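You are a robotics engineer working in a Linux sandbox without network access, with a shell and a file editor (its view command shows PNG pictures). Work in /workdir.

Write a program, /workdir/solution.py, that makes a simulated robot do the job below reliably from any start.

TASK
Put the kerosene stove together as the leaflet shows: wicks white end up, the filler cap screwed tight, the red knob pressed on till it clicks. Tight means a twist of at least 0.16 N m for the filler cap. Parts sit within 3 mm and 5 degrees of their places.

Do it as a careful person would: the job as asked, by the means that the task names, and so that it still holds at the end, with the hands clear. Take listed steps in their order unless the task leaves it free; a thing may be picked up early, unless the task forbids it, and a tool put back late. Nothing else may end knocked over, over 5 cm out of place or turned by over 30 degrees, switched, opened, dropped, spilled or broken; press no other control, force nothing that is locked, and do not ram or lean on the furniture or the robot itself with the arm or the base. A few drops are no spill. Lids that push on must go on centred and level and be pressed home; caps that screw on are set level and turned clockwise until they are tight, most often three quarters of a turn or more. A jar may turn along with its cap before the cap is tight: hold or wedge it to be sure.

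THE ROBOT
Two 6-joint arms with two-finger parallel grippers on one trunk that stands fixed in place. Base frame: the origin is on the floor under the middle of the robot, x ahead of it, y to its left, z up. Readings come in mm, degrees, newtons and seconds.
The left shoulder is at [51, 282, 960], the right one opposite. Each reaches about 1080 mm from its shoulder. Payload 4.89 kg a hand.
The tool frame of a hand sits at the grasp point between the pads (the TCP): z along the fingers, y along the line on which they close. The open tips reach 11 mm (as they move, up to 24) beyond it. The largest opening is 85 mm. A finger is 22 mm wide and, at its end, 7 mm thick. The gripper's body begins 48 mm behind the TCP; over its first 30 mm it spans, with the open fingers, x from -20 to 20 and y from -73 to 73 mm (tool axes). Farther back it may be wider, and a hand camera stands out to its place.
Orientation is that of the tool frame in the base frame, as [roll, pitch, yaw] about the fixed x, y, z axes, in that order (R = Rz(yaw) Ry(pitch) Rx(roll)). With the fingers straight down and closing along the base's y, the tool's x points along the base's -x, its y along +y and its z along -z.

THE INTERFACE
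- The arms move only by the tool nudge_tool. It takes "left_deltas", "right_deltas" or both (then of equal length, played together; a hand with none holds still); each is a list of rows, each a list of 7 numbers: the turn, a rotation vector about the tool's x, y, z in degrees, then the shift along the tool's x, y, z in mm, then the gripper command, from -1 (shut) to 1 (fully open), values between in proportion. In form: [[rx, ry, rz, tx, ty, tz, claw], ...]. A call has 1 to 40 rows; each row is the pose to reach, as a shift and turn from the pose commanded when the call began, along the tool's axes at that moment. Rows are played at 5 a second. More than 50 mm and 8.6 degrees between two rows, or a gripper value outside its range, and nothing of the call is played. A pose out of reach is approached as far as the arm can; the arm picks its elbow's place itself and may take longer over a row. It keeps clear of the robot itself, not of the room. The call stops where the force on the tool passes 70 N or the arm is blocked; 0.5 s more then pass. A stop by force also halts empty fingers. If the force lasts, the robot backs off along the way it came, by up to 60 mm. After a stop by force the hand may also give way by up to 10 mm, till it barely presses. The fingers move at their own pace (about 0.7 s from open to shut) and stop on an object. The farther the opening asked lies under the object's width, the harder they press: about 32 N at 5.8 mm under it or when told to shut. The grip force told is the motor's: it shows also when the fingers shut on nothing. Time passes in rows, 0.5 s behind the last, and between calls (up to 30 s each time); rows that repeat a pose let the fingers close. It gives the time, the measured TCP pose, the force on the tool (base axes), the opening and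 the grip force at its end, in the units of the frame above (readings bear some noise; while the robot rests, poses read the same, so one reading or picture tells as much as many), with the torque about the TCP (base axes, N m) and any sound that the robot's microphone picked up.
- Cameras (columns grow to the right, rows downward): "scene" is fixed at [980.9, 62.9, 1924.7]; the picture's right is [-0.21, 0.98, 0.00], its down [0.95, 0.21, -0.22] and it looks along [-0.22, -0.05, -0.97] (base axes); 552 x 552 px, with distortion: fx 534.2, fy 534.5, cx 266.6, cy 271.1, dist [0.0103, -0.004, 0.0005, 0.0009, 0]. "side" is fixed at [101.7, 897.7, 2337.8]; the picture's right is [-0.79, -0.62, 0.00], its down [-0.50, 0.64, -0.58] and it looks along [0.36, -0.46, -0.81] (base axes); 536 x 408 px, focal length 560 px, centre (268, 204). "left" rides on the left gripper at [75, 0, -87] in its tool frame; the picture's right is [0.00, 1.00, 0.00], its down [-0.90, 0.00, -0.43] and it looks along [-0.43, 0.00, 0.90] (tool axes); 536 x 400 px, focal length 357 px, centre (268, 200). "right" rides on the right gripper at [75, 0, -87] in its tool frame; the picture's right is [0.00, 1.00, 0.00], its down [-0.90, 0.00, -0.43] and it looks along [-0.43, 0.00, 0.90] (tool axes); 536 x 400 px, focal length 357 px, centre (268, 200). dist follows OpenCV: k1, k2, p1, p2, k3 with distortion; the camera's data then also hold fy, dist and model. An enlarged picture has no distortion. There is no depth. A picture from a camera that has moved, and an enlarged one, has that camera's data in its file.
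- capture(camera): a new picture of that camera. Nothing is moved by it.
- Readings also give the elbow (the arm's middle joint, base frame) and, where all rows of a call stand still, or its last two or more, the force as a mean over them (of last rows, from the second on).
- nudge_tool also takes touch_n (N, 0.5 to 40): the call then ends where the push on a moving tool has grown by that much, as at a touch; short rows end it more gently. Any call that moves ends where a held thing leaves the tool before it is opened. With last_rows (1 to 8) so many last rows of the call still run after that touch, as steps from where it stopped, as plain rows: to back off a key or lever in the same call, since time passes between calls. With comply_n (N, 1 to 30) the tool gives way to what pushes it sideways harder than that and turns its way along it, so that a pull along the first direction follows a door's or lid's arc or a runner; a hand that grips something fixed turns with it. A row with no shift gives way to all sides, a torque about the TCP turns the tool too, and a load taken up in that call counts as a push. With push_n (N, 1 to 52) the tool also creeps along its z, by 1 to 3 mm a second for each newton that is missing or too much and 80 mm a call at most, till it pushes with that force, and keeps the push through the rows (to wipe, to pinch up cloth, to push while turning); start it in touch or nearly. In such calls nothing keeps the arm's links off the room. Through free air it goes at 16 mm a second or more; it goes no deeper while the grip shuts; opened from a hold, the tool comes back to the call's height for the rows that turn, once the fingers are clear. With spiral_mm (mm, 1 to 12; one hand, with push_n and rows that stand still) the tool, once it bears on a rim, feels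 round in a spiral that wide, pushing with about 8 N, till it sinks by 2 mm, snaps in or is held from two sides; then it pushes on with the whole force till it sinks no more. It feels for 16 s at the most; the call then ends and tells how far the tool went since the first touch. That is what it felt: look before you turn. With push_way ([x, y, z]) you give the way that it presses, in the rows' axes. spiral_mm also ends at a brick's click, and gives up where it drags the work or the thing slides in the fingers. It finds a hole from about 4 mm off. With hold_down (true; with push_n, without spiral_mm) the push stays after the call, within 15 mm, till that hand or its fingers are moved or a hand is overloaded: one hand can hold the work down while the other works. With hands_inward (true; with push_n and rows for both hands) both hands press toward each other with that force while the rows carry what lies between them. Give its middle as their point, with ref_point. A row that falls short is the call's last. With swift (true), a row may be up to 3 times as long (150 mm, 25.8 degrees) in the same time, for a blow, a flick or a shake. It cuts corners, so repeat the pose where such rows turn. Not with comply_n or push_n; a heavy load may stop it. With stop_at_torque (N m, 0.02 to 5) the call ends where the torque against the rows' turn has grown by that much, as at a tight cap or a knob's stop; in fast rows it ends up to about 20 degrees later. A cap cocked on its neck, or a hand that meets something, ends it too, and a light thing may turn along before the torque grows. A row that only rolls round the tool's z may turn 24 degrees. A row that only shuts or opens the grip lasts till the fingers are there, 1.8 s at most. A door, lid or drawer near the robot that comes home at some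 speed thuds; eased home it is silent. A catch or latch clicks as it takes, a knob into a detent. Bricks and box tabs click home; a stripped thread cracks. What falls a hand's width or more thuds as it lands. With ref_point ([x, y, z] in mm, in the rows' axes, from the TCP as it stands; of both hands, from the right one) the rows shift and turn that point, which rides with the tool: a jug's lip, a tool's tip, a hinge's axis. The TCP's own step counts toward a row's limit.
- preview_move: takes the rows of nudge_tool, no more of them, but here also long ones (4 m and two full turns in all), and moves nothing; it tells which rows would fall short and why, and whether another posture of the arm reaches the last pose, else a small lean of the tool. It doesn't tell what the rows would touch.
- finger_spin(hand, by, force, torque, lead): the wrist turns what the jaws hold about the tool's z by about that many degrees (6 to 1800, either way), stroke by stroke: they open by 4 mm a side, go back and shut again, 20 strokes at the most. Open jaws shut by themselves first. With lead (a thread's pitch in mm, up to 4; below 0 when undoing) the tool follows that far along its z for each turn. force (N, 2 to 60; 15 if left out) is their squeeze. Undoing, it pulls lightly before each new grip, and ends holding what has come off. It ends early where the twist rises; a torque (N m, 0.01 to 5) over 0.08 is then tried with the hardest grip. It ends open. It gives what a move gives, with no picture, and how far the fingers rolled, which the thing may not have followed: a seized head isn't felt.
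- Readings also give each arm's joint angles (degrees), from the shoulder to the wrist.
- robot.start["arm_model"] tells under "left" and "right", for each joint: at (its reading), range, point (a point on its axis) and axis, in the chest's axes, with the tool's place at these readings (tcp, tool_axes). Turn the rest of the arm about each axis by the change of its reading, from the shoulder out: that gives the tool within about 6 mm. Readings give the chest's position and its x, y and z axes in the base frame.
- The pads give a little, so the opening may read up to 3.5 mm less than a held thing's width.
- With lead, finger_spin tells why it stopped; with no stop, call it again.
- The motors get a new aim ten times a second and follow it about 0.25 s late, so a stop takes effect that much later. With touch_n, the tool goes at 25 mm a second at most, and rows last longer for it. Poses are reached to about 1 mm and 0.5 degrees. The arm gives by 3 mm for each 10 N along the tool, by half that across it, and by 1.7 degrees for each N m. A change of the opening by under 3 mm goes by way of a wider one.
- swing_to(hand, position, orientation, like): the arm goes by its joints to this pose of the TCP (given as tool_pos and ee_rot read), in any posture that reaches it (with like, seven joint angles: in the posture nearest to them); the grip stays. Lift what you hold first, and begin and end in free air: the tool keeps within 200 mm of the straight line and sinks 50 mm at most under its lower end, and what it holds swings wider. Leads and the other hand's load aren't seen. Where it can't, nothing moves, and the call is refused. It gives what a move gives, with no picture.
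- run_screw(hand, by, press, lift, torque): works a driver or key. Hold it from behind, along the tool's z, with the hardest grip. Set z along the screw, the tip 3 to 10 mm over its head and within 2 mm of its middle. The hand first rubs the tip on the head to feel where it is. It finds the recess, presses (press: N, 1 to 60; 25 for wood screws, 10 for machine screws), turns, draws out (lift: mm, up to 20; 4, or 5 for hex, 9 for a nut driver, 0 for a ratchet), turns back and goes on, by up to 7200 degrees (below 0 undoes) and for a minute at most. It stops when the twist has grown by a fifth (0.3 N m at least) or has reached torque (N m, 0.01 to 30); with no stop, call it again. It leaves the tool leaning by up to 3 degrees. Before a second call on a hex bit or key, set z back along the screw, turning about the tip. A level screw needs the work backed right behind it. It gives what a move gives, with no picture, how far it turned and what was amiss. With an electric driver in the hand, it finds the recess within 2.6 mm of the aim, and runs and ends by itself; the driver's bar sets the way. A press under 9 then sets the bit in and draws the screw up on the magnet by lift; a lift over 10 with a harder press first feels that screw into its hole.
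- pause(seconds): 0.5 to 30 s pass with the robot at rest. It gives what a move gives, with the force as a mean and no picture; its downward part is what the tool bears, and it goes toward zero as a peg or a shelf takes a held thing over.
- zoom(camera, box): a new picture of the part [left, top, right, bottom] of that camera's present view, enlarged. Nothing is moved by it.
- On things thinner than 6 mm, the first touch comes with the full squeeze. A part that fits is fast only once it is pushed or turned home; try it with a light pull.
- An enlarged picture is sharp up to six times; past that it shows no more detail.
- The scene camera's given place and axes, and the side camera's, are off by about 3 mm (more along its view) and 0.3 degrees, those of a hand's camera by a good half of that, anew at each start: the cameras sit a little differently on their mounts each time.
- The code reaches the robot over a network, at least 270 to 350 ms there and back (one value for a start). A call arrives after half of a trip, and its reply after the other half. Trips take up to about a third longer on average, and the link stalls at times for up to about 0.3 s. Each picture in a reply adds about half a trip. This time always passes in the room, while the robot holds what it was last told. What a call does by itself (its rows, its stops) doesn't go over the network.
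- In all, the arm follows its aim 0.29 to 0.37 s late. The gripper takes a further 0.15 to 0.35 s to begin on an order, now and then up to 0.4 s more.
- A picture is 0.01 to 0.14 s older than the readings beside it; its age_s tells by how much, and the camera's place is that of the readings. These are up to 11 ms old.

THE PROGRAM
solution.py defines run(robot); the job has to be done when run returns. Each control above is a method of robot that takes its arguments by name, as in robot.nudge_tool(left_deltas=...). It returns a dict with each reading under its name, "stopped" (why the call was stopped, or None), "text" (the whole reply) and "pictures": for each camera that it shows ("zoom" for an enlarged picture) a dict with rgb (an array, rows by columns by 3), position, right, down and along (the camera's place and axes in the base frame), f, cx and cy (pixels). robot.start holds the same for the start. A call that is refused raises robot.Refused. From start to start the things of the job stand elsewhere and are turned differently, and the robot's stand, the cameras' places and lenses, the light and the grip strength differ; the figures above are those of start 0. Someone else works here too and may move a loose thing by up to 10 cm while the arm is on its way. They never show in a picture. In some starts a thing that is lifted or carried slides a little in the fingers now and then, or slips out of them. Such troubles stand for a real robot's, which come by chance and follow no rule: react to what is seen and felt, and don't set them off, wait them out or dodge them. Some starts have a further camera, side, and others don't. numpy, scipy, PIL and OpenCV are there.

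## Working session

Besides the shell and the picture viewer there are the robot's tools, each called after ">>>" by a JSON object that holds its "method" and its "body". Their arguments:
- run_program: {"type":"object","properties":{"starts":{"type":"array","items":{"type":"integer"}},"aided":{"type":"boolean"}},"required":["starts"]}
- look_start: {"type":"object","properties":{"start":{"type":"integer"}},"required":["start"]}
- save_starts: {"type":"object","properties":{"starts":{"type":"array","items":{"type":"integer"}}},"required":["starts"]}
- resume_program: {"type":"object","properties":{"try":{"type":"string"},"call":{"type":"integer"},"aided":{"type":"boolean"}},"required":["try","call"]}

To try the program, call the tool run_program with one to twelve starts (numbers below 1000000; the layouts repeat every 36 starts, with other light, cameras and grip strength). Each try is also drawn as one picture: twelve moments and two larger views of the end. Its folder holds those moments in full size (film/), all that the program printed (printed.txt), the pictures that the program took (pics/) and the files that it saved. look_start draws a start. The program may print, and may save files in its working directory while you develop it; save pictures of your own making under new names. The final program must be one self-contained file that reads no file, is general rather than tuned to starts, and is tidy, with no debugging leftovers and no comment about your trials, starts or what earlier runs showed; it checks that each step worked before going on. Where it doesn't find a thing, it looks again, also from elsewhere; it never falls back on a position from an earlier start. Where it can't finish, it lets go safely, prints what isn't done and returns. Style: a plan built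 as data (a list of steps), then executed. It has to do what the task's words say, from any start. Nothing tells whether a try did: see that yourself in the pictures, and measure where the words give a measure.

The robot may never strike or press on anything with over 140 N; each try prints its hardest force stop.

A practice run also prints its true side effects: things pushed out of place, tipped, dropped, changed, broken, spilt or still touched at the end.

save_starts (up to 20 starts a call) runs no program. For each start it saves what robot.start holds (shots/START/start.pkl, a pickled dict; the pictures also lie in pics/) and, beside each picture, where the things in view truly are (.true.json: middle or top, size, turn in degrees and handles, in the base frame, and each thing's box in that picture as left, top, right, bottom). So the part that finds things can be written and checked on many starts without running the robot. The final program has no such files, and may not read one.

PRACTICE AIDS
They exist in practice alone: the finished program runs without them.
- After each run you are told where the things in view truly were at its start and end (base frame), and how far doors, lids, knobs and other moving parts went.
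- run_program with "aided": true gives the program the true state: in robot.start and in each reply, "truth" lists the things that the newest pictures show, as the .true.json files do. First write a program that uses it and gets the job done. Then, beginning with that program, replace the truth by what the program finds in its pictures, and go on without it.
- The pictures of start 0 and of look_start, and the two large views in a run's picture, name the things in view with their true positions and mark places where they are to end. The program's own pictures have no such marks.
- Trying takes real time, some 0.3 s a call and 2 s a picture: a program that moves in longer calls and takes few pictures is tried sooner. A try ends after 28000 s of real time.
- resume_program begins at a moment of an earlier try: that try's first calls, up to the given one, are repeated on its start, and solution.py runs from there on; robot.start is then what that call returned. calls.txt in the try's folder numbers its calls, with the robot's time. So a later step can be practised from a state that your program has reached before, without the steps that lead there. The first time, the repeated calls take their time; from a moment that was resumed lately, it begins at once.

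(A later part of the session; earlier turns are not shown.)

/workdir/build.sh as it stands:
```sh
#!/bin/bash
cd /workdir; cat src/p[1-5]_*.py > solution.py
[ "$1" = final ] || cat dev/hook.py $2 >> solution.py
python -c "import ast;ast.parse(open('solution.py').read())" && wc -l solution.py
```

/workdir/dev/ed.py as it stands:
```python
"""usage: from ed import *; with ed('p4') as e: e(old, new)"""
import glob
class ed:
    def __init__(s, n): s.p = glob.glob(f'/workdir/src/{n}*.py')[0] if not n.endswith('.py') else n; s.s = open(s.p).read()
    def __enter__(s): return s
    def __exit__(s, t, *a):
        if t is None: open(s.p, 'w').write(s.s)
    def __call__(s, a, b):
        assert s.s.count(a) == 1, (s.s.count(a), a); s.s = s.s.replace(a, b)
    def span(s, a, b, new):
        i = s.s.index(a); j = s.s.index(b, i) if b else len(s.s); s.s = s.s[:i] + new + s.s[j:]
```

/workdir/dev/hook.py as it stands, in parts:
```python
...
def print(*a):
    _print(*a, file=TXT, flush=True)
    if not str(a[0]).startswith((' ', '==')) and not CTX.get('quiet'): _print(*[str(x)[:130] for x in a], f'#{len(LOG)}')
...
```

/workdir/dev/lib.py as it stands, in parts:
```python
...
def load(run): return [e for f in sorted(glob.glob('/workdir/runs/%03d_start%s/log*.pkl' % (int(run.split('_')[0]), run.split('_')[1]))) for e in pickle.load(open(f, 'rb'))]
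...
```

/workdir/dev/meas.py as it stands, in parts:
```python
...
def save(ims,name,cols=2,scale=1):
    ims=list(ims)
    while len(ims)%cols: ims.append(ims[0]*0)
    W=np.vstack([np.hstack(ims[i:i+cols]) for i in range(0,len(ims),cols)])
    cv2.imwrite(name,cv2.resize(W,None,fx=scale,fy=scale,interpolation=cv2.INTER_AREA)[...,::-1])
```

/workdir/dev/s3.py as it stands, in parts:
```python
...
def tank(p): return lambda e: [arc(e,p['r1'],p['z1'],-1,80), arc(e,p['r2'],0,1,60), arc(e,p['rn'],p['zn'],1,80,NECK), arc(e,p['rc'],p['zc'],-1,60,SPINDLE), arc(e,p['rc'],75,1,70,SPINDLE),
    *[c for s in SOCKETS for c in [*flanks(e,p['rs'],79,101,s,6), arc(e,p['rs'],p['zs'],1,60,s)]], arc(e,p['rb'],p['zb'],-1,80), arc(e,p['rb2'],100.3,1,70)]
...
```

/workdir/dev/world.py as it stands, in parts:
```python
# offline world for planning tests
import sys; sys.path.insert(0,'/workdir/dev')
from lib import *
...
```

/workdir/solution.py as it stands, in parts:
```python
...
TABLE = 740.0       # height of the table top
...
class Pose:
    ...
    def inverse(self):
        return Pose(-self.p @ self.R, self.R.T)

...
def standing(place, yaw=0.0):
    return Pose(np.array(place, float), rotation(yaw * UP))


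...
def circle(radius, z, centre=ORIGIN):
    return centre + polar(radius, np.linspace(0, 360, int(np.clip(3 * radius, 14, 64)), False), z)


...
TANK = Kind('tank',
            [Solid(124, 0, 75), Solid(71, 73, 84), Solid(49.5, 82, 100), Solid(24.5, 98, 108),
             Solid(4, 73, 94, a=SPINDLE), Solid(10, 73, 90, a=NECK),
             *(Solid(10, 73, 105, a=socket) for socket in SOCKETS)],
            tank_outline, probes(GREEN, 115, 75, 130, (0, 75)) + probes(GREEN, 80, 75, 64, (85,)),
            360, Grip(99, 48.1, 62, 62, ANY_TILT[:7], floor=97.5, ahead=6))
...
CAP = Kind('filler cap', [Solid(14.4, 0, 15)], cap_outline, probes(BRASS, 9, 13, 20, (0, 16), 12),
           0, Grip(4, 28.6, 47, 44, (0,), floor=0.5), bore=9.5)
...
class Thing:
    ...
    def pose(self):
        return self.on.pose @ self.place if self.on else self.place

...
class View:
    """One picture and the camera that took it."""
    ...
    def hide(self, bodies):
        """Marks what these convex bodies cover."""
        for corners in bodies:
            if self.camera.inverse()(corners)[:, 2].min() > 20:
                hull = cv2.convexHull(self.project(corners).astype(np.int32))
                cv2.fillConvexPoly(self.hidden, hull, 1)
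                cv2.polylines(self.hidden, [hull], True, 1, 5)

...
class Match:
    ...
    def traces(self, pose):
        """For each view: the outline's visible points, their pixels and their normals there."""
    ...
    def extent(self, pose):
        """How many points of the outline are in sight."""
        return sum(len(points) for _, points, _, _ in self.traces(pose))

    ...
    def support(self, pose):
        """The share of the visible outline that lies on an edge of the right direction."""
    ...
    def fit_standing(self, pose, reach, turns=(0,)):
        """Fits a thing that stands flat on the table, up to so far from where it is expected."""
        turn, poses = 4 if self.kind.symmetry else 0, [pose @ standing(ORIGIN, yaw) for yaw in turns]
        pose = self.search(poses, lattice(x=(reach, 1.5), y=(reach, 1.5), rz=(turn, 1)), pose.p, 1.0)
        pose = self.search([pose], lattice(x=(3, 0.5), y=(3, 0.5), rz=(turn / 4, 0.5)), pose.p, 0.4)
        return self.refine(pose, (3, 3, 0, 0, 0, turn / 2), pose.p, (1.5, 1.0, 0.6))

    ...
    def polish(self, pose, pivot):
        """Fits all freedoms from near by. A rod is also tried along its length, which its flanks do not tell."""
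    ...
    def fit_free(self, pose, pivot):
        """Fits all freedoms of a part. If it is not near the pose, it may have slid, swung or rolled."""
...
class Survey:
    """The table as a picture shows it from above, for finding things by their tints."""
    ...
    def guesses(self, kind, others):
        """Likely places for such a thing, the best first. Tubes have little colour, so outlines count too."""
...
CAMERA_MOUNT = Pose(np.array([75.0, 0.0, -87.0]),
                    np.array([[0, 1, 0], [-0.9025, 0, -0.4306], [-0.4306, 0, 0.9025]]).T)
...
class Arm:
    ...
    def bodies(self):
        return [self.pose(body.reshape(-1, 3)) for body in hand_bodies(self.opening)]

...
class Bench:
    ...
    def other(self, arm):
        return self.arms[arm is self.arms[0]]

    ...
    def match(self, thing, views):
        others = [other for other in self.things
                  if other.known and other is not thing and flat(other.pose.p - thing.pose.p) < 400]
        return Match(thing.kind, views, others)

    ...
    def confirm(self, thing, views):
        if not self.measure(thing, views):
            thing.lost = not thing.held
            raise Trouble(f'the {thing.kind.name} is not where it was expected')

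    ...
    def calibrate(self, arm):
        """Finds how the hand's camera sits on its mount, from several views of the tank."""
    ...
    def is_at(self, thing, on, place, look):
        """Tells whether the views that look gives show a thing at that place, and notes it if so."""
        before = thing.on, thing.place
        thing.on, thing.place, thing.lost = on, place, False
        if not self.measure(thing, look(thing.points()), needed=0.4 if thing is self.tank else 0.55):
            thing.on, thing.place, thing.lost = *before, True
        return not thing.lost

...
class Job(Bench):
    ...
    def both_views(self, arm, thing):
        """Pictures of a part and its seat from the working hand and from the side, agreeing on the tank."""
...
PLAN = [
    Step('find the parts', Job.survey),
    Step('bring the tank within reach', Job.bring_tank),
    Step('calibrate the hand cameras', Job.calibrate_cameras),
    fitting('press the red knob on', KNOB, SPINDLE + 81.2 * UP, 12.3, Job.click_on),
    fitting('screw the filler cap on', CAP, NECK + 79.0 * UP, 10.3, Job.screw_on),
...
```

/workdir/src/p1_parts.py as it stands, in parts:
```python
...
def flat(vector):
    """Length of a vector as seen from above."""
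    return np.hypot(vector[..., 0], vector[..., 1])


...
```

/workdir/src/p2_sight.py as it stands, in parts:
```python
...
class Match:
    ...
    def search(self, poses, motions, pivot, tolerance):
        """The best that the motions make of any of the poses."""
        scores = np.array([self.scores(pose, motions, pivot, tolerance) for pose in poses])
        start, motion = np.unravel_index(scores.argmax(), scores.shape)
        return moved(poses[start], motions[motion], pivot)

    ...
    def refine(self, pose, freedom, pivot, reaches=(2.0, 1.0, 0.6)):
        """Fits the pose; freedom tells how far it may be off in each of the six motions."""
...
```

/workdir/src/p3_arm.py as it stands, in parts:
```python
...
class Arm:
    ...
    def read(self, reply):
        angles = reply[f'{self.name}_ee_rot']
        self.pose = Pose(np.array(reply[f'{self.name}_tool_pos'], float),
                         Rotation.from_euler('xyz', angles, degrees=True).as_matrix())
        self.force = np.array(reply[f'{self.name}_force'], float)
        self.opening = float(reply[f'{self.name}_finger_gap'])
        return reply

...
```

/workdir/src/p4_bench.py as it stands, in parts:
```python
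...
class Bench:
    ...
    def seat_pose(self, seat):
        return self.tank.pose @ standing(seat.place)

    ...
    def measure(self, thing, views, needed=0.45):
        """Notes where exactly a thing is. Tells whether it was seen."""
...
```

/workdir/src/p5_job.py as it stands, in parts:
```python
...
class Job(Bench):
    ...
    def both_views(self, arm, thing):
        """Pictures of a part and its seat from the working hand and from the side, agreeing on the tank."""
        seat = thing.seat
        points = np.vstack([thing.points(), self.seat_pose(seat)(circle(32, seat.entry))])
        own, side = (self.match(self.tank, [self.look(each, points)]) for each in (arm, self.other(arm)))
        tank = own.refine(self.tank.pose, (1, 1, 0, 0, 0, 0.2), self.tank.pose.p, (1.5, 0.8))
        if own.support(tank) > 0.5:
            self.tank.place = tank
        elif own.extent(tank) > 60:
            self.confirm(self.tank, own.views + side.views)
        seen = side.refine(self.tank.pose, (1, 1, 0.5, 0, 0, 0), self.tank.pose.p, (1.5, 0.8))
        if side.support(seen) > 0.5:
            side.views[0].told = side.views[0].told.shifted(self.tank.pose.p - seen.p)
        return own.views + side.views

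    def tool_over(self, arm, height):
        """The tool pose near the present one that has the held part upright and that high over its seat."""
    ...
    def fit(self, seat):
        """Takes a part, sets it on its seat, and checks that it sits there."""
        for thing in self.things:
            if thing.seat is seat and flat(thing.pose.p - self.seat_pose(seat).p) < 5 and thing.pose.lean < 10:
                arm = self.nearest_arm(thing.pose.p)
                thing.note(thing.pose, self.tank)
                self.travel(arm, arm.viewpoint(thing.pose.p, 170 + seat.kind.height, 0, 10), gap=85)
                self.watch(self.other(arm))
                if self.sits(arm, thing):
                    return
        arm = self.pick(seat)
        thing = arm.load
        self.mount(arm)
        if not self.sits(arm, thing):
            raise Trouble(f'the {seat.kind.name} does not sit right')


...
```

```bash
cd /workdir; sed -n 200,290p src/p3_arm.py; sed -n 410,467p src/p1_parts.py; cat dev/t_cases.py | head -40; grep -h -B1 "SITS" runs/04[6-9]_*/log.txt runs/050*/log.txt | grep -A1 "see filler cap" | grep -v '^--' | cut -c1-200 | head -70
```

```text
        return thing

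    def go(self, *poses, **options):
        """Moves where nothing is expected to be in the way."""
        stopped = self.move(*poses, **options)
        if stopped:
            if not self.load:
                self.balked.append(poses[-1])
            raise Trouble(f'the {self.name} hand was stopped on its way: {stopped}')

    def rise(self, by, **options):
        return self.move(self.aim.shifted(by * UP), **options)

    def spin(self, by, **options):
        """Turns what is held along a thread. Tells how far, and whether the torque asked for was reached."""
        lead = 1.5 if by > 0 else -1.5
        self.reply = self.read(self.robot.finger_spin(hand=self.name, by=by, force=20, lead=lead, **options))
        self.aim, self.gap = self.pose, self.opening
        rolled = re.search(r'rolled: (-?[\d.]+)', self.reply['text'])
        return float(rolled[1]) if rolled else by, 'torque asked' in self.reply['text']

    def hears(self, *sounds):
        return any(sound in self.reply['text'] for sound in sounds)

    def correct(self, target):
        """Moves by as much as the tool is off the target, whatever its load makes it sag."""
        turn = target.R @ self.pose.R.T
        self.go(Pose(self.aim.p + target.p - self.pose.p, turn @ self.aim.R), step=8)

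    def look(self, points=None):
        """A picture from the hand's camera, enlarged to these points if any are given."""
        box = None
        if points is not None:
            local = (self.pose @ CAMERA_MOUNT).inverse()(points)
            box = zoom_box(PICTURE / 2 + FOCAL * local[:, :2] / np.maximum(local[:, 2:], 30), PICTURE, 4)
        view = View(photograph(self.robot, self.name, box), self)
        if not self.calibrated:
            self.biases.append(view.told.p - self.pose(CAMERA_MOUNT.p))
            self.bias = np.mean(self.biases, 0)
        self.pose = view.told.shifted(-self.bias) @ CAMERA_MOUNT.inverse()
        view.hide(self.bodies()[:5])
        return view

    def bodies(self):
        return [self.pose(body.reshape(-1, 3)) for body in hand_bodies(self.opening)]

    def viewpoint(self, point, distance, offset, tilt):
        """The tool pose that faces the camera to a point, as nearly from that side and lean as it can."""
        options = []
        for turn in range(-80, 81, 5):
            for lean in range(tilt, 51, 5):
                axes = tool_axes(bearing(point - self.base) + turn, lean)
                tool = Pose(point - axes @ CAMERA_MOUNT([0, 0, distance]), axes)
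                lack = max(15 - self.spare(tool), 0) + max(self.overhang(tool), 0)
                options.append((10 * lack + abs(turn - offset) + 1.2 * (lean - tilt), tool))
        return min(options, key=lambda option: option[0])[1]

    def parking(self):
        return Pose(np.array([400.0, 330.0 * self.side, 1040.0]), tool_axes(0))


# ------------------------------------------------------------------------------ planning a grasp

def end_holds(thing, grip):
    """Tool poses, in the frame of a lying part, that hold it by its ends with the pads off the table."""
    for tilt, offset, side in product(grip.tilts, (0, 5, -5, 8, -8), (90, -90)):
        axes = rotation([0, 90, 0]) @ tool_axes(side, tilt)
        depth = 0.8 * thing.kind.radius + offset * axes[0, 0] - 11 * abs(axes[0, 0])
        yield tilt, Pose(thing.kind.middle + axes @ [offset, 0, depth - tip_reach(grip.width)], axes)


def side_holds(thing, grip):
    """Tool poses, in the part's frame, that hold it. A part that is upside down is held by its foot."""
    kind = thing.kind
    end = kind.reversed(Pose(ORIGIN)) if thing.pose.lean > 135 else Pose(ORIGIN)
    for tilt in grip.tilts:
        sine, cosine = np.sin(np.radians(abs(tilt))), np.cos(np.radians(tilt))
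        ahead, height = grip.ahead, max(grip.tips, grip.floor + 1 + 11 * sine)
        if grip.aside:
            # A wall is pinched only so deep that the links behind the pads pass over its rim.
            depth = min(kind.height - height, 42 * cosine - 20 * sine - 3)
            if depth < 3:
                continue
            ahead, height = (depth + 11 * sine) * sine / cosine / 2, kind.height - depth
        elif lies(thing.pose):
            # The corners of the pads stay above what it lies on.
            ahead = min(8, 0.8 * kind.radius - 11 * cosine)
        elif height > grip.tips:
            # A low part is gripped near the lower corner of the pads.
            ahead = max(ahead, 11 * sine * cosine)
        axes = tool_axes(0, tilt)
                      *(Grip(tips, 8.0, 17, 17, (90, -90)) for tips in (14, 3, 39)),
                      *(Grip(tips, 8.0, 13, 17, (90, -90, 57, -57)) for tips in (21, 9, 33))],
               POST: [Grip(tips, 11.4, 22, 22, (90, -90)) for tips in (73, 27, 8, 132)],
               INNER: [*(Grip(tips, 55.2, 67, 67, (90, -90, 75, -75)) for tips in (38, 20, 68, 7)),
                       Grip(37.5, 74, 85, 85, (0, 12, -12, 24, -24), endwise=True)]}


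class Thing:
    """A part or a block, and what is known of its whereabouts."""

    def __init__(self, kind, place=None, on=None):
        self.kind = kind
        self.on = on                # the block, the tank or the arm that bears it; None if it is loose
        self.place = place          # its pose in the frame of what bears it
        self.lost = place is None
        self.source = None          # what bore it, and where, before it was last gripped
        self.seat = None            # the seat that it was picked for

    @property
    def pose(self):
        return self.on.pose @ self.place if self.on else self.place

    @property
    def held(self):
        return self.on is not None and not isinstance(self.on, Thing)

    @property
    def known(self):
        return not self.lost and (self.on is None or self.held or self.on.known)

    @property
    def stands(self):
        """Whether it stands flat on the table."""
        return self.on is None and self.place.lean < 4 and abs(self.place.p[2] - TABLE) < 3

    @property
    def astray(self):
        """Whether it lies or leans where it fell."""
        return self.on is None and not self.stands

    @property
    def middle(self):
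        return self.pose(self.kind.middle)

    def points(self):
        return self.pose(self.kind.points())

    def note(self, pose, on):
        self.on, self.place = on, on.pose.inverse() @ pose if on else pose

    def room(self, points):
        """How far points lie from its footprint."""
        return self.kind.solids[0].beside(points, self.pose)

    def covers(self, eye, points, margin):
        inward = self.pose.inverse()
        eye, points = inward(eye), inward(points)
        return np.any([solid.covers(eye, points, margin) for solid in self.kind.solids], 0)
from t_post import *
def all_cases(pat=''):
    for f in sorted(glob.glob('/tmp/cases/*.pkl')):
        c=pickle.load(open(f,'rb'))
        if re.search(pat,c['kind']+c['name']): c['true']=Pose(*c['true']); c['kind']=KINDS[c['kind']]; yield c
def v_of(e): return view([e],0)
def bench(e):
    b=Bench.__new__(Bench); b.things=[Thing(KINDS[n],Pose(p,R)) for n,p,R in e['things']]; return b
if __name__=='__main__':
  for c in all_cases('chimney'):
    k=c['kind']; mid=c['true'](k.middle); s=f"{c['name']:10s} {k.name[:5]}"
    for grp in (c['tiles'][:9],c['tiles'][9:]):
        if grp:
            e,t=min(grp,key=lambda x:np.abs(x[1]-mid)[:2].max()); s+=f" tile {Match(k,[v_of(e)],bench(e).things).perforation(c['true']):.2f}"
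    for E,a,b,sup in c['sets']:
        b=Pose(*b); s+=f" | {'T' if np.linalg.norm(b(k.middle)-mid)<8 else 'f'} {sup:.2f} {Match(k,[v_of(e) for e in E],bench(E[0]).things).perforation(b):.2f}"
    print(s)
   see filler cap [37, 38] 0.71/104 [831.9 68.4 818.1 lean 0.8 yaw 171.2]
  SITS filler cap True [ 0.2  0.5 -0.9] lean 0.8
   see filler cap [34, 35] 0.82/103 [833.2 198.5 818.5 lean 0.8 yaw 179.8]
  SITS filler cap True [ 0.5  0.1 -0.5] lean 0.8
   see filler cap [61, 62] 0.78/97 [767.6 53.7 818.1 lean 0.6 yaw -92.0]
  SITS filler cap True [-0.2 -0.3 -0.9] lean 0.6
   see filler cap [36, 37] 0.75/95 [779.1 -10.6 818.6 lean 0.7 yaw -179.1]
  SITS filler cap True [ 0.1  0.2 -0.4] lean 0.7
   see filler cap [37, 38] 0.72/104 [804.7 108.9 818.3 lean 1.3 yaw -174.6]
  SITS filler cap True [ 0.2  0.4 -0.7] lean 1.3
   see filler cap [34, 35] 0.71/104 [847.2 145.8 818.0 lean 1.5 yaw 177.1]
  SITS filler cap True [ 1.2  0.3 -1. ] lean 1.5
   see filler cap [38, 39] 0.77/100 [846.7 42.9 818.4 lean 0.5 yaw -161.2]
  SITS filler cap True [ 0.3  0.2 -0.6] lean 0.5
   see filler cap [36, 37] 0.68/100 [822.4 91.4 818.4 lean 1.0 yaw -177.7]
  SITS filler cap True [ 0.   0.2 -0.6] lean 1.0
   see filler cap [49, 50] 0.67/101 [852.7 -102.2 818.7 lean 0.5 yaw 23.9]
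  SITS filler cap True [-1.   0.3 -0.3] lean 0.5
   see filler cap [34, 35] 0.81/104 [793.4 107.1 818.2 lean 0.3 yaw -151.6]
  SITS filler cap True [ 0.6  0.7 -0.8] lean 0.3
   see filler cap [36, 37] 0.75/104 [810.4 194.5 818.3 lean 1.3 yaw 178.6]
  SITS filler cap True [ 0.7 -0.  -0.7] lean 1.3
   see filler cap [36, 37] 0.78/94 [816.5 101.8 818.4 lean 0.8 yaw -179.4]
  SITS filler cap True [ 0.8  0.4 -0.6] lean 0.8
   see filler cap [50, 51] 0.78/100 [853.1 122.4 818.2 lean 1.3 yaw 178.2]
  SITS filler cap True [-0.1  0.2 -0.8] lean 1.3
   see filler cap [36, 37] 0.77/102 [823.4 92.3 818.4 lean 1.3 yaw -177.5]
  SITS filler cap True [ 0.6  0.4 -0.6] lean 1.3
   see filler cap [37, 38] 0.78/104 [841.6 188.9 818.2 lean 1.1 yaw 172.6]
  SITS filler cap True [ 0.1  0.4 -0.8] lean 1.1
   see filler cap [38, 39] 0.74/104 [884.6 116.6 818.6 lean 0.4 yaw 129.1]
  SITS filler cap True [-0.5 -0.1 -0.4] lean 0.4
   see filler cap [47, 48] 0.78/104 [857.1 189.6 818.2 lean 0.3 yaw 179.3]
  SITS filler cap True [ 0.6  0.4 -0.8] lean 0.3
   see filler cap [34, 35] 0.78/99 [848.5 56.5 818.4 lean 0.9 yaw 171.9]
  SITS filler cap True [ 0.1  0.4 -0.6] lean 0.9
   see filler cap [39, 40] 0.74/100 [864.4 151.7 818.4 lean 0.6 yaw -162.0]
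  SITS filler cap True [ 0.4  0.5 -0.6] lean 0.6
   see filler cap [36, 37] 0.78/98 [798.5 128.1 818.4 lean 1.1 yaw -176.4]
  SITS filler cap True [ 0.6  0.4 -0.6] lean 1.1
   see filler cap [34, 35] 0.85/104 [878.9 -105.9 819.0 lean 1.2 yaw -2.3]
  SITS filler cap True [ 0.1  0.4 -0. ] lean 1.2
   see filler cap [37, 38] 0.81/100 [872.3 93.0 818.5 lean 0.8 yaw -162.7]
  SITS filler cap True [ 0.6  0.5 -0.5] lean 0.8
   see filler cap [38, 39] 0.84/104 [826.2 119.1 818.7 lean 0.7 yaw 139.0]
  SITS filler cap True [-0.5 -0.2 -0.3] lean 0.7
   see filler cap [37, 38] 0.78/102 [845.3 148.8 818.3 lean 2.0 yaw 179.2]
  SITS filler cap True [ 0.5  0.2 -0.7] lean 2.0
   see filler cap [37, 38] 0.74/104 [737.4 264.8 818.1 lean 0.6 yaw -176.9]
  SITS filler cap True [ 0.4  0.4 -0.9] lean 0.6
   see filler cap [40, 41] 0.77/104 [841.1 51.2 818.0 lean 0.9 yaw -132.8]
  SITS filler cap True [ 0.4  0.8 -1. ] lean 0.9
   see filler cap [34, 35] 0.77/102 [808.6 133.6 818.1 lean 1.4 yaw 179.0]
  SITS filler cap True [ 0.4  0.1 -0.9] lean 1.4
   see filler cap [36, 37] 0.77/104 [860.7 95.0 818.4 lean 1.3 yaw -178.2]
  SITS filler cap True [ 0.3 -0.1 -0.6] lean 1.3
   see filler cap [37, 38] 0.77/102 [849.1 90.3 818.0 lean 1.0 yaw 171.0]
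  SITS filler cap True [ 0.1  0.2 -1. ] lean 1.0
   see filler cap [34, 35] 0.77/104 [833.3 198.8 818.4 lean 1.0 yaw 179.2]
  SITS filler cap True [-0.4  0.4 -0.6] lean 1.0
   see filler cap [50, 51] 0.76/95 [771.8 53.7 818.1 lean 0.6 yaw -92.6]
  SITS filler cap True [-0.2 -0.6 -0.9] lean 0.6
   see filler cap [66, 67] 0.86/94 [780.2 -10.7 818.5 lean 2.0 yaw -178.3]
  SITS filler cap True [ 0.5 -0.  -0.5] lean 2.0
   see filler cap [37, 38] 0.81/102 [807.6 109.8 818.4 lean 0.7 yaw -174.9]
  SITS filler cap True [ 0.3  0.3 -0.6] lean 0.7
   see filler cap [38, 39] 0.74/100 [842.8 37.2 818.4 lean 1.1 yaw -163.3]
  SITS filler cap True [ 0.1  0.4 -0.6] lean 1.1
   see filler cap [36, 37] 0.69/99 [853.6 -103.4 818.4 lean 1.1 yaw 23.8]
  SITS filler cap True [-1.4 -0.  -0.6] lean 1.1
```

```bash
cd /workdir; cat > dev/t27.py <<'E'
import sys,json; sys.path.insert(0,'/workdir')
from solution import *
from PIL import Image
np.set_printoptions(suppress=True,precision=2)
D='/workdir/runs/051_start27/pics/'
import glob
def pic(n):
    f=glob.glob(D+'%03d_*.png'%n)[0] if n else D+'000_scene.png'
    p=json.load(open(f[:-3]+'json')); p['rgb']=np.array(Image.open(f).convert('RGB')); return p
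class R:
    Refused=KeyError
    start={'pictures':{'scene':pic(0)},**{f'{h}_{k}':v for h in('left','right') for k,v in dict(ee_rot=[180,0,180],tool_pos=[0,0,3000],force=[0,0,0],finger_gap=85).items()}}
j=Job(R()); Q=[]
def look(arm,points=None):
    v=View(pic(Q.pop(0)),arm); arm.pose=v.told@CAMERA_MOUNT.inverse(); v.hide(arm.bodies()[:5]); 
    if arm.calibrated: v.hide(j.other(arm).bodies())
    return v
j.look=look; j.travel=lambda*a,**k:None; j.park=lambda a:None
L,Rr=j.arms
s=Survey(View(pic(4))); g=s.guesses(TANK,[])[0]; j.is_at(j.tank,None,g,lambda p:[View(pic(5))]); print(j.tank.pose.p,j.tank.pose.yaw)
Q[:]=[18,21,23,26,29]; j.calibrate(L); print(j.tank.pose.p,j.tank.pose.yaw,L.mount_error.p)
def find(arm,n,guess):
    Q[:]=[n]; v=look(arm); j.tank.place=j.match(j.tank,[v]).fit_standing(guess,40,range(-45,46,5)); j.confirm(j.tank,[v]); print('tank',j.tank.pose.p,j.tank.pose.yaw)
p=pic(54); c=np.array(p['position']); a=np.array(p['along']); g=c+a*(TABLE+100-c[2])/a[2]; g[2]=TABLE
Rr.pose=Pose(np.array([0,0,3000.]))
find(L,45,standing(g,j.tank.pose.yaw))
Q[:]=[51,54,56,59,61]; j.calibrate(Rr); print(j.tank.pose.p,j.tank.pose.yaw,Rr.mount_error.p)
cap=[t for t in j.things if t.kind is CAP][0]; cap.seat=PLAN[4].arguments[0]; cap.on=j.tank; cap.place=standing(cap.seat.place); cap.lost=False
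L.opening=44
Q[:]=[122,123]; V=j.both_views(L,cap); print('tank',j.tank.pose.p,j.tank.pose.yaw)
m=j.match(cap,V); p0=cap.pose
for n,p in (('seat',p0),('polish',m.polish(p0,p0.p)),('free',m.fit_free(p0,p0.p))): print(n,p.p-p0.p,p.lean,m.support(p),m.extent(p))
ims=[]
for v in V:
    im=v.rgb.copy()
    for mm,pp,col in ((j.match(j.tank,[v]),j.tank.pose,(255,255,255)),(j.match(cap,[v]),p0,(255,0,0)),(j.match(cap,[v]),p,(0,0,255))):
        for t in mm.traces(pp):
            for x in t[2]: cv2.circle(im,tuple(np.round(x).astype(int).tolist()),1,col,-1)
    print('tank support',j.match(j.tank,[v]).support(j.tank.pose),j.match(j.tank,[v]).extent(j.tank.pose))
    ims.append(im)
Image.fromarray(np.hstack(ims)).save('/tmp/v.png')
E
OMP_NUM_THREADS=1 python dev/t27.py; sed -n 120,150p runs/051_start27/calls.txt | tr '\n' ';'
```

```text
[861.2   91.99 740.  ] 177.74759025165523
[875.09  94.1  740.  ] 177.80805780659736 [0.64 1.62 0.82]
tank [853.59  88.03 740.  ] 178.41095314084046
[854.    86.47 740.  ] 178.59674528074817 [-0.    1.44  0.09]
tank [854.    86.47 740.  ] 178.59674528074817
seat [0. 0. 0.] 8.537736462515939e-07 0.13131313131313133 99
polish [-0.09  0.5   0.99] 2.38318332954013 0.15463917525773196 97
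free [-4.5   4.69 -3.92] 7.4230765187655 0.6111111111111112 72
tank support 0.0 7
tank support 0.09841269841269841 315
120 343.4 s nudge_tool;121 345.9 s nudge_tool;122 346.2 s capture;123 349.9 s nudge_tool;124 350.2 s capture;125 352.4 s nudge_tool;126 354.7 s nudge_tool;127 357.8 s nudge_tool;128 360.5 s nudge_tool;129 362.5 s nudge_tool;130 363.9 s nudge_tool;131 365.3 s nudge_tool;132 367.4 s nudge_tool;133 369.1 s nudge_tool;134 370.5 s nudge_tool;135 374.4 s nudge_tool;136 374.7 s capture;137 375.3 s zoom;138 376.8 s zoom;139 377.4 s zoom;140 378.1 s zoom;141 378.6 s zoom;142 379.4 s zoom;143 380.0 s zoom;144 380.6 s zoom;145 384.9 s nudge_tool;146 385.2 s capture;147 389.0 s nudge_tool;148 389.3 s capture;149 391.7 s nudge_tool;150 394.4 s nudge_tool;
```

View /tmp/v.png

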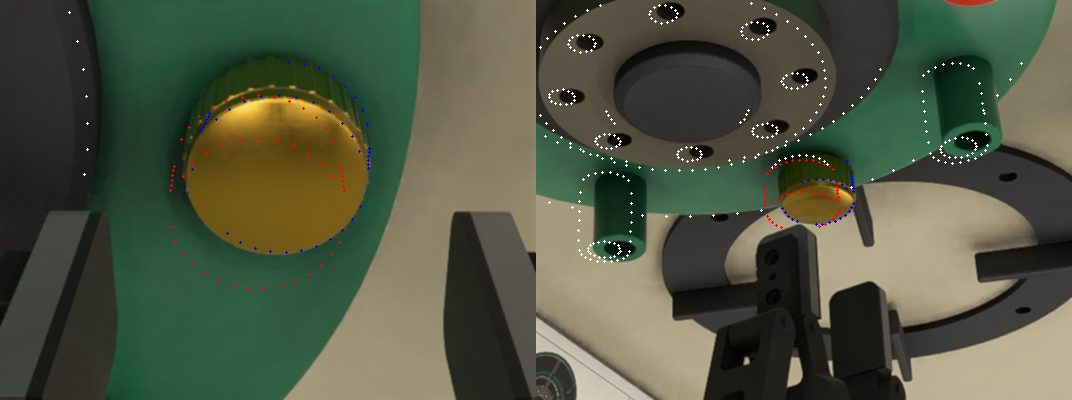

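```bash
cd /workdir; cat >> dev/t27.py <<'E'
for n,arm in ((86,Rr),(87,L),(102,Rr),(106,Rr),(123,Rr)):
    Q[:]=[n]; v=look(arm); m=j.match(j.tank,[v]); p=m.fit_standing(j.tank.pose,12); print(n,p.p,round(p.yaw,1),round(m.support(p),2),m.extent(p))
E
OMP_NUM_THREADS=1 python dev/t27.py | tail -5
python - <<'E'
import re,glob
# how often both tank views were unsupported in earlier logs
n=b=0
for f in sorted(glob.glob('/workdir/runs/04[6-9]_*/log.txt')):
    L=open(f).read().split('\n')
    for i,l in enumerate(L):
        m=re.match(r'   see (?!tank)([a-z ]+) \[(\d+), (\d+)\] ',l)
        if m and L[i-1].startswith('   see tank'):
            a=[x for x in L[i-6:i] if x.startswith(f'   see tank [{m[2]}]')]; s=[x for x in L[i-6:i] if x.startswith(f'   see tank [{m[3]}]')]
            if not a or not s: continue
            g=lambda x:tuple(map(float,re.search(r'\] ([\d.]+)/(\d+)',x).groups()))
            n+=1
            if g(s[-1])[0]<=0.55: b+=1; print(f[14:26],m[1],g(a[0]),g(s[-1]))
print(n,b)
E
```

```text
86 [854.43  86.77 740.  ] 177.3 0.56 32
87 [853.4   88.15 740.  ] 178.5 0.68 179
102 [853.85  86.19 740.  ] 178.7 0.74 525
106 [853.73  85.85 740.  ] 178.7 0.86 290
123 [850.42  86.68 740.  ] -179.8 0.86 316
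046_start237 red knob (0.77, 22.0) (0.42, 161.0)
046_start237 post (0.65, 46.0) (0.3, 6.0)
046_start237 post (0.55, 38.0) (0.0, 0.0)
046_start238 post (0.58, 45.0) (0.0, 0.0)
046_start238 post (0.59, 27.0) (0.0, 0.0)
046_start239 post (0.68, 44.0) (0.0, 0.0)
046_start239 post (0.64, 28.0) (0.0, 0.0)
046_start240 red knob (0.6, 12.0) (0.52, 155.0)
046_start240 red knob (0.7, 16.0) (0.51, 155.0)
046_start240 post (0.72, 40.0) (0.0, 0.0)
046_start240 post (0.58, 31.0) (0.0, 0.0)
046_start240 post (0.5, 36.0) (0.0, 0.0)
046_start240 post (0.54, 28.0) (0.0, 0.0)
046_start241 post (0.54, 39.0) (0.0, 0.0)
046_start241 post (0.45, 31.0) (0.0, 0.0)
046_start252 red knob (0.9, 20.0) (0.45, 172.0)
046_start252 red knob (0.57, 21.0) (0.41, 149.0)
046_start253 post (0.79, 42.0) (0.0, 0.0)
046_start253 post (0.72, 29.0) (0.0, 0.0)
046_start254 red knob (0.85, 18.0) (0.48, 157.0)
046_start254 red knob (0.71, 21.0) (0.51, 158.0)
046_start255 post (0.82, 44.0) (0.0, 0.0)
046_start255 post (0.76, 33.0) (0.0, 0.0)
046_start255 pan support (0.85, 26.0) (0.45, 14.0)
046_start256 post (0.74, 46.0) (0.0, 0.0)
046_start256 post (0.62, 32.0) (0.0, 0.0)
046_start257 post (0.58, 52.0) (0.0, 0.0)
046_start257 post (0.59, 39.0) (0.0, 0.0)
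046_start258 red knob (0.95, 20.0) (0.54, 159.0)
046_start258 post (0.65, 48.0) (0.0, 0.0)
046_start258 post (0.51, 35.0) (0.0, 0.0)
048_start252 post (0.62, 40.0) (0.0, 0.0)
048_start252 post (0.59, 32.0) (0.0, 0.0)
048_start254 red knob (0.75, 18.0) (0.51, 163.0)
048_start254 red knob (0.7, 18.0) (0.51, 159.0)
048_start254 post (0.68, 38.0) (0.0, 0.0)
048_start254 post (0.66, 29.0) (0.0, 0.0)
048_start259 red knob (0.9, 20.0) (0.42, 161.0)
048_start259 red knob (0.67, 21.0) (0.49, 142.0)
048_start259 post (0.59, 34.0) (0.0, 0.0)
048_start259 post (0.58, 26.0) (0.0, 0.0)
048_start260 post (0.81, 43.0) (0.0, 0.0)
048_start260 post (0.69, 32.0) (0.0, 0.0)
048_start260 pan support (0.59, 27.0) (0.45, 10.0)
048_start261 post (0.66, 50.0) (0.0, 0.0)
048_start261 post (0.56, 36.0) (0.0, 0.0)
048_start262 red knob (0.52, 21.0) (0.45, 147.0)
048_start262 post (0.77, 43.0) (0.0, 0.0)
048_start262 post (0.52, 29.0) (0.0, 0.0)
048_start263 post (0.74, 42.0) (0.0, 0.0)
048_start263 post (0.64, 28.0) (0.0, 0.0)
048_start264 post (0.59, 44.0) (0.0, 0.0)
048_start264 post (0.67, 46.0) (0.0, 0.0)
048_start264 post (0.62, 34.0) (0.0, 0.0)
048_start265 post (0.76, 41.0) (0.0, 0.0)
048_start265 post (0.79, 33.0) (0.0, 0.0)
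048_start266 post (0.82, 44.0) (0.0, 0.0)
048_start266 post (0.66, 29.0) (0.0, 0.0)
048_start267 post (0.0, 0.0) (0.45, 11.0)
048_start267 post (0.0, 0.0) (0.55, 13.0)
048_start267 post (0.66, 44.0) (0.0, 0.0)
048_start267 post (0.76, 33.0) (0.0, 0.0)
048_start267 pan support (0.82, 22.0) (0.45, 10.0)
048_start268 red knob (0.86, 22.0) (0.41, 158.0)
048_start268 red knob (0.7, 23.0) (0.47, 160.0)
048_start268 post (0.68, 47.0) (0.0, 0.0)
048_start268 post (0.47, 38.0) (0.0, 0.0)
049_start269 red knob (0.8, 17.0) (0.55, 161.0)
049_start269 post (0.61, 51.0) (0.0, 0.0)
049_start269 post (0.57, 35.0) (0.0, 0.0)
049_start270 post (0.59, 44.0) (0.0, 0.0)
049_start270 post (0.5, 34.0) (0.0, 0.0)
049_start270 post (0.74, 42.0) (0.0, 0.0)
049_start270 post (0.63, 35.0) (0.0, 0.0)
049_start270 pan support (0.0, 0.0) (0.45, 13.0)
049_start271 red knob (0.91, 22.0) (0.55, 172.0)
049_start271 red knob (0.7, 19.0) (0.55, 170.0)
049_start271 post (0.65, 49.0) (0.0, 0.0)
049_start271 post (0.54, 37.0) (0.0, 0.0)
049_start272 post (0.72, 36.0) (0.0, 0.0)
049_start272 post (0.79, 28.0) (0.0, 0.0)
049_start273 red knob (0.57, 21.0) (0.54, 151.0)
049_start273 outer chimney (0.71, 68.0) (0.52, 149.0)
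049_start273 outer chimney (0.75, 64.0) (0.47, 131.0)
049_start275 post (0.66, 44.0) (0.0, 0.0)
049_start275 post (0.75, 32.0) (0.0, 0.0)
049_start276 post (0.62, 50.0) (0.0, 0.0)
049_start276 post (0.61, 36.0) (0.0, 0.0)
049_start276 post (0.68, 47.0) (0.0, 0.0)
049_start276 post (0.84, 32.0) (0.0, 0.0)
049_start277 red knob (0.45, 20.0) (0.53, 175.0)
049_start277 post (0.67, 42.0) (0.0, 0.0)
049_start277 post (0.62, 29.0) (0.0, 0.0)
049_start289 post (0.74, 46.0) (0.0, 0.0)
049_start289 post (0.63, 30.0) (0.0, 0.0)
049_start291 post (0.7, 37.0) (0.0, 0.0)
049_start291 post (0.48, 27.0) (0.0, 0.0)
049_start292 post (0.82, 40.0) (0.0, 0.0)
049_start292 post (0.71, 31.0) (0.0, 0.0)
1399 99
```

```bash
cd /workdir; diff -r src old/src_v9 && echo same; python - <<'E'
import sys; sys.path.insert(0,'/workdir/dev')
from ed import *
with ed('p5') as e:
    e('''        tank = own.refine(self.tank.pose, (1, 1, 0, 0, 0, 0.2), self.tank.pose.p, (1.5, 0.8))
        if own.support(tank) > 0.5:
            self.tank.place = tank
        elif own.extent(tank) > 60:
            self.confirm(self.tank, own.views + side.views)
        seen = side.refine(self.tank.pose, (1, 1, 0.5, 0, 0, 0), self.tank.pose.p, (1.5, 0.8))
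        if side.support(seen) > 0.5:
''','''        tank = own.refine(self.tank.pose, (1, 1, 0, 0, 0, 0.2), self.tank.pose.p, (1.5, 0.8))
        if own.support(tank) > 0.5:
            self.tank.place = tank
        elif own.extent(tank) > 60:
            self.confirm(self.tank, own.views + side.views)
        seen = side.refine(self.tank.pose, (1, 1, 0.5, 0, 0, 0), self.tank.pose.p, (1.5, 0.8))
        if side.support(seen) < 0.38 and side.extent(seen) > 60:
            # Pressing or screwing a part on may push the tank aside.
            self.measure(self.tank, own.views + side.views)
        elif side.support(seen) > 0.5:
''')
    e('''        for thing in self.things:
            if thing.seat is seat and flat(thing.pose.p - self.seat_pose(seat).p) < 5 and thing.pose.lean < 10:
''','''        for thing in (thing for thing in self.things if thing.seat is seat):
            if thing.on is self.tank or (flat(thing.pose.p - self.seat_pose(seat).p) < 5 and thing.pose.lean < 10):
''')
E
./build.sh final; OMP_NUM_THREADS=1 python dev/t27.py | head -9
```

```text
same
2175 solution.py
[861.2   91.99 740.  ] 177.74759025165523
[875.09  94.1  740.  ] 177.80805780659736 [0.64 1.62 0.82]
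tank [853.59  88.03 740.  ] 178.41095314084046
[854.    86.47 740.  ] 178.59674528074817 [-0.    1.44  0.09]
tank [850.41  86.68 740.  ] -179.76443675318964
seat [0. 0. 0.] 0.0 0.27722772277227725 101
polish [ 0.57  1.39 -1.74] 1.0367523597755148 0.6568627450980392 102
free [ 0.57  1.39 -1.74] 1.0367523597755148 0.6568627450980392 102
tank support 0.0 7
```

View /tmp/v.png

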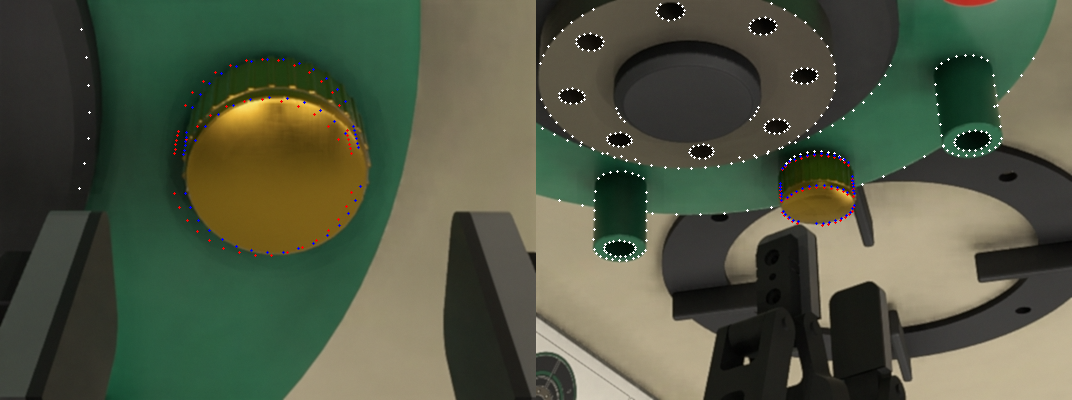

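```bash
cd /workdir; mkdir -p old/src_v10; cp src/* old/src_v10/; ls runs | grep -E "start(27[89]|28[0-8])$" || echo "278-288 unused"; awk 'length>118' solution.py | wc -l
```

```text
278-288 unused
0
```

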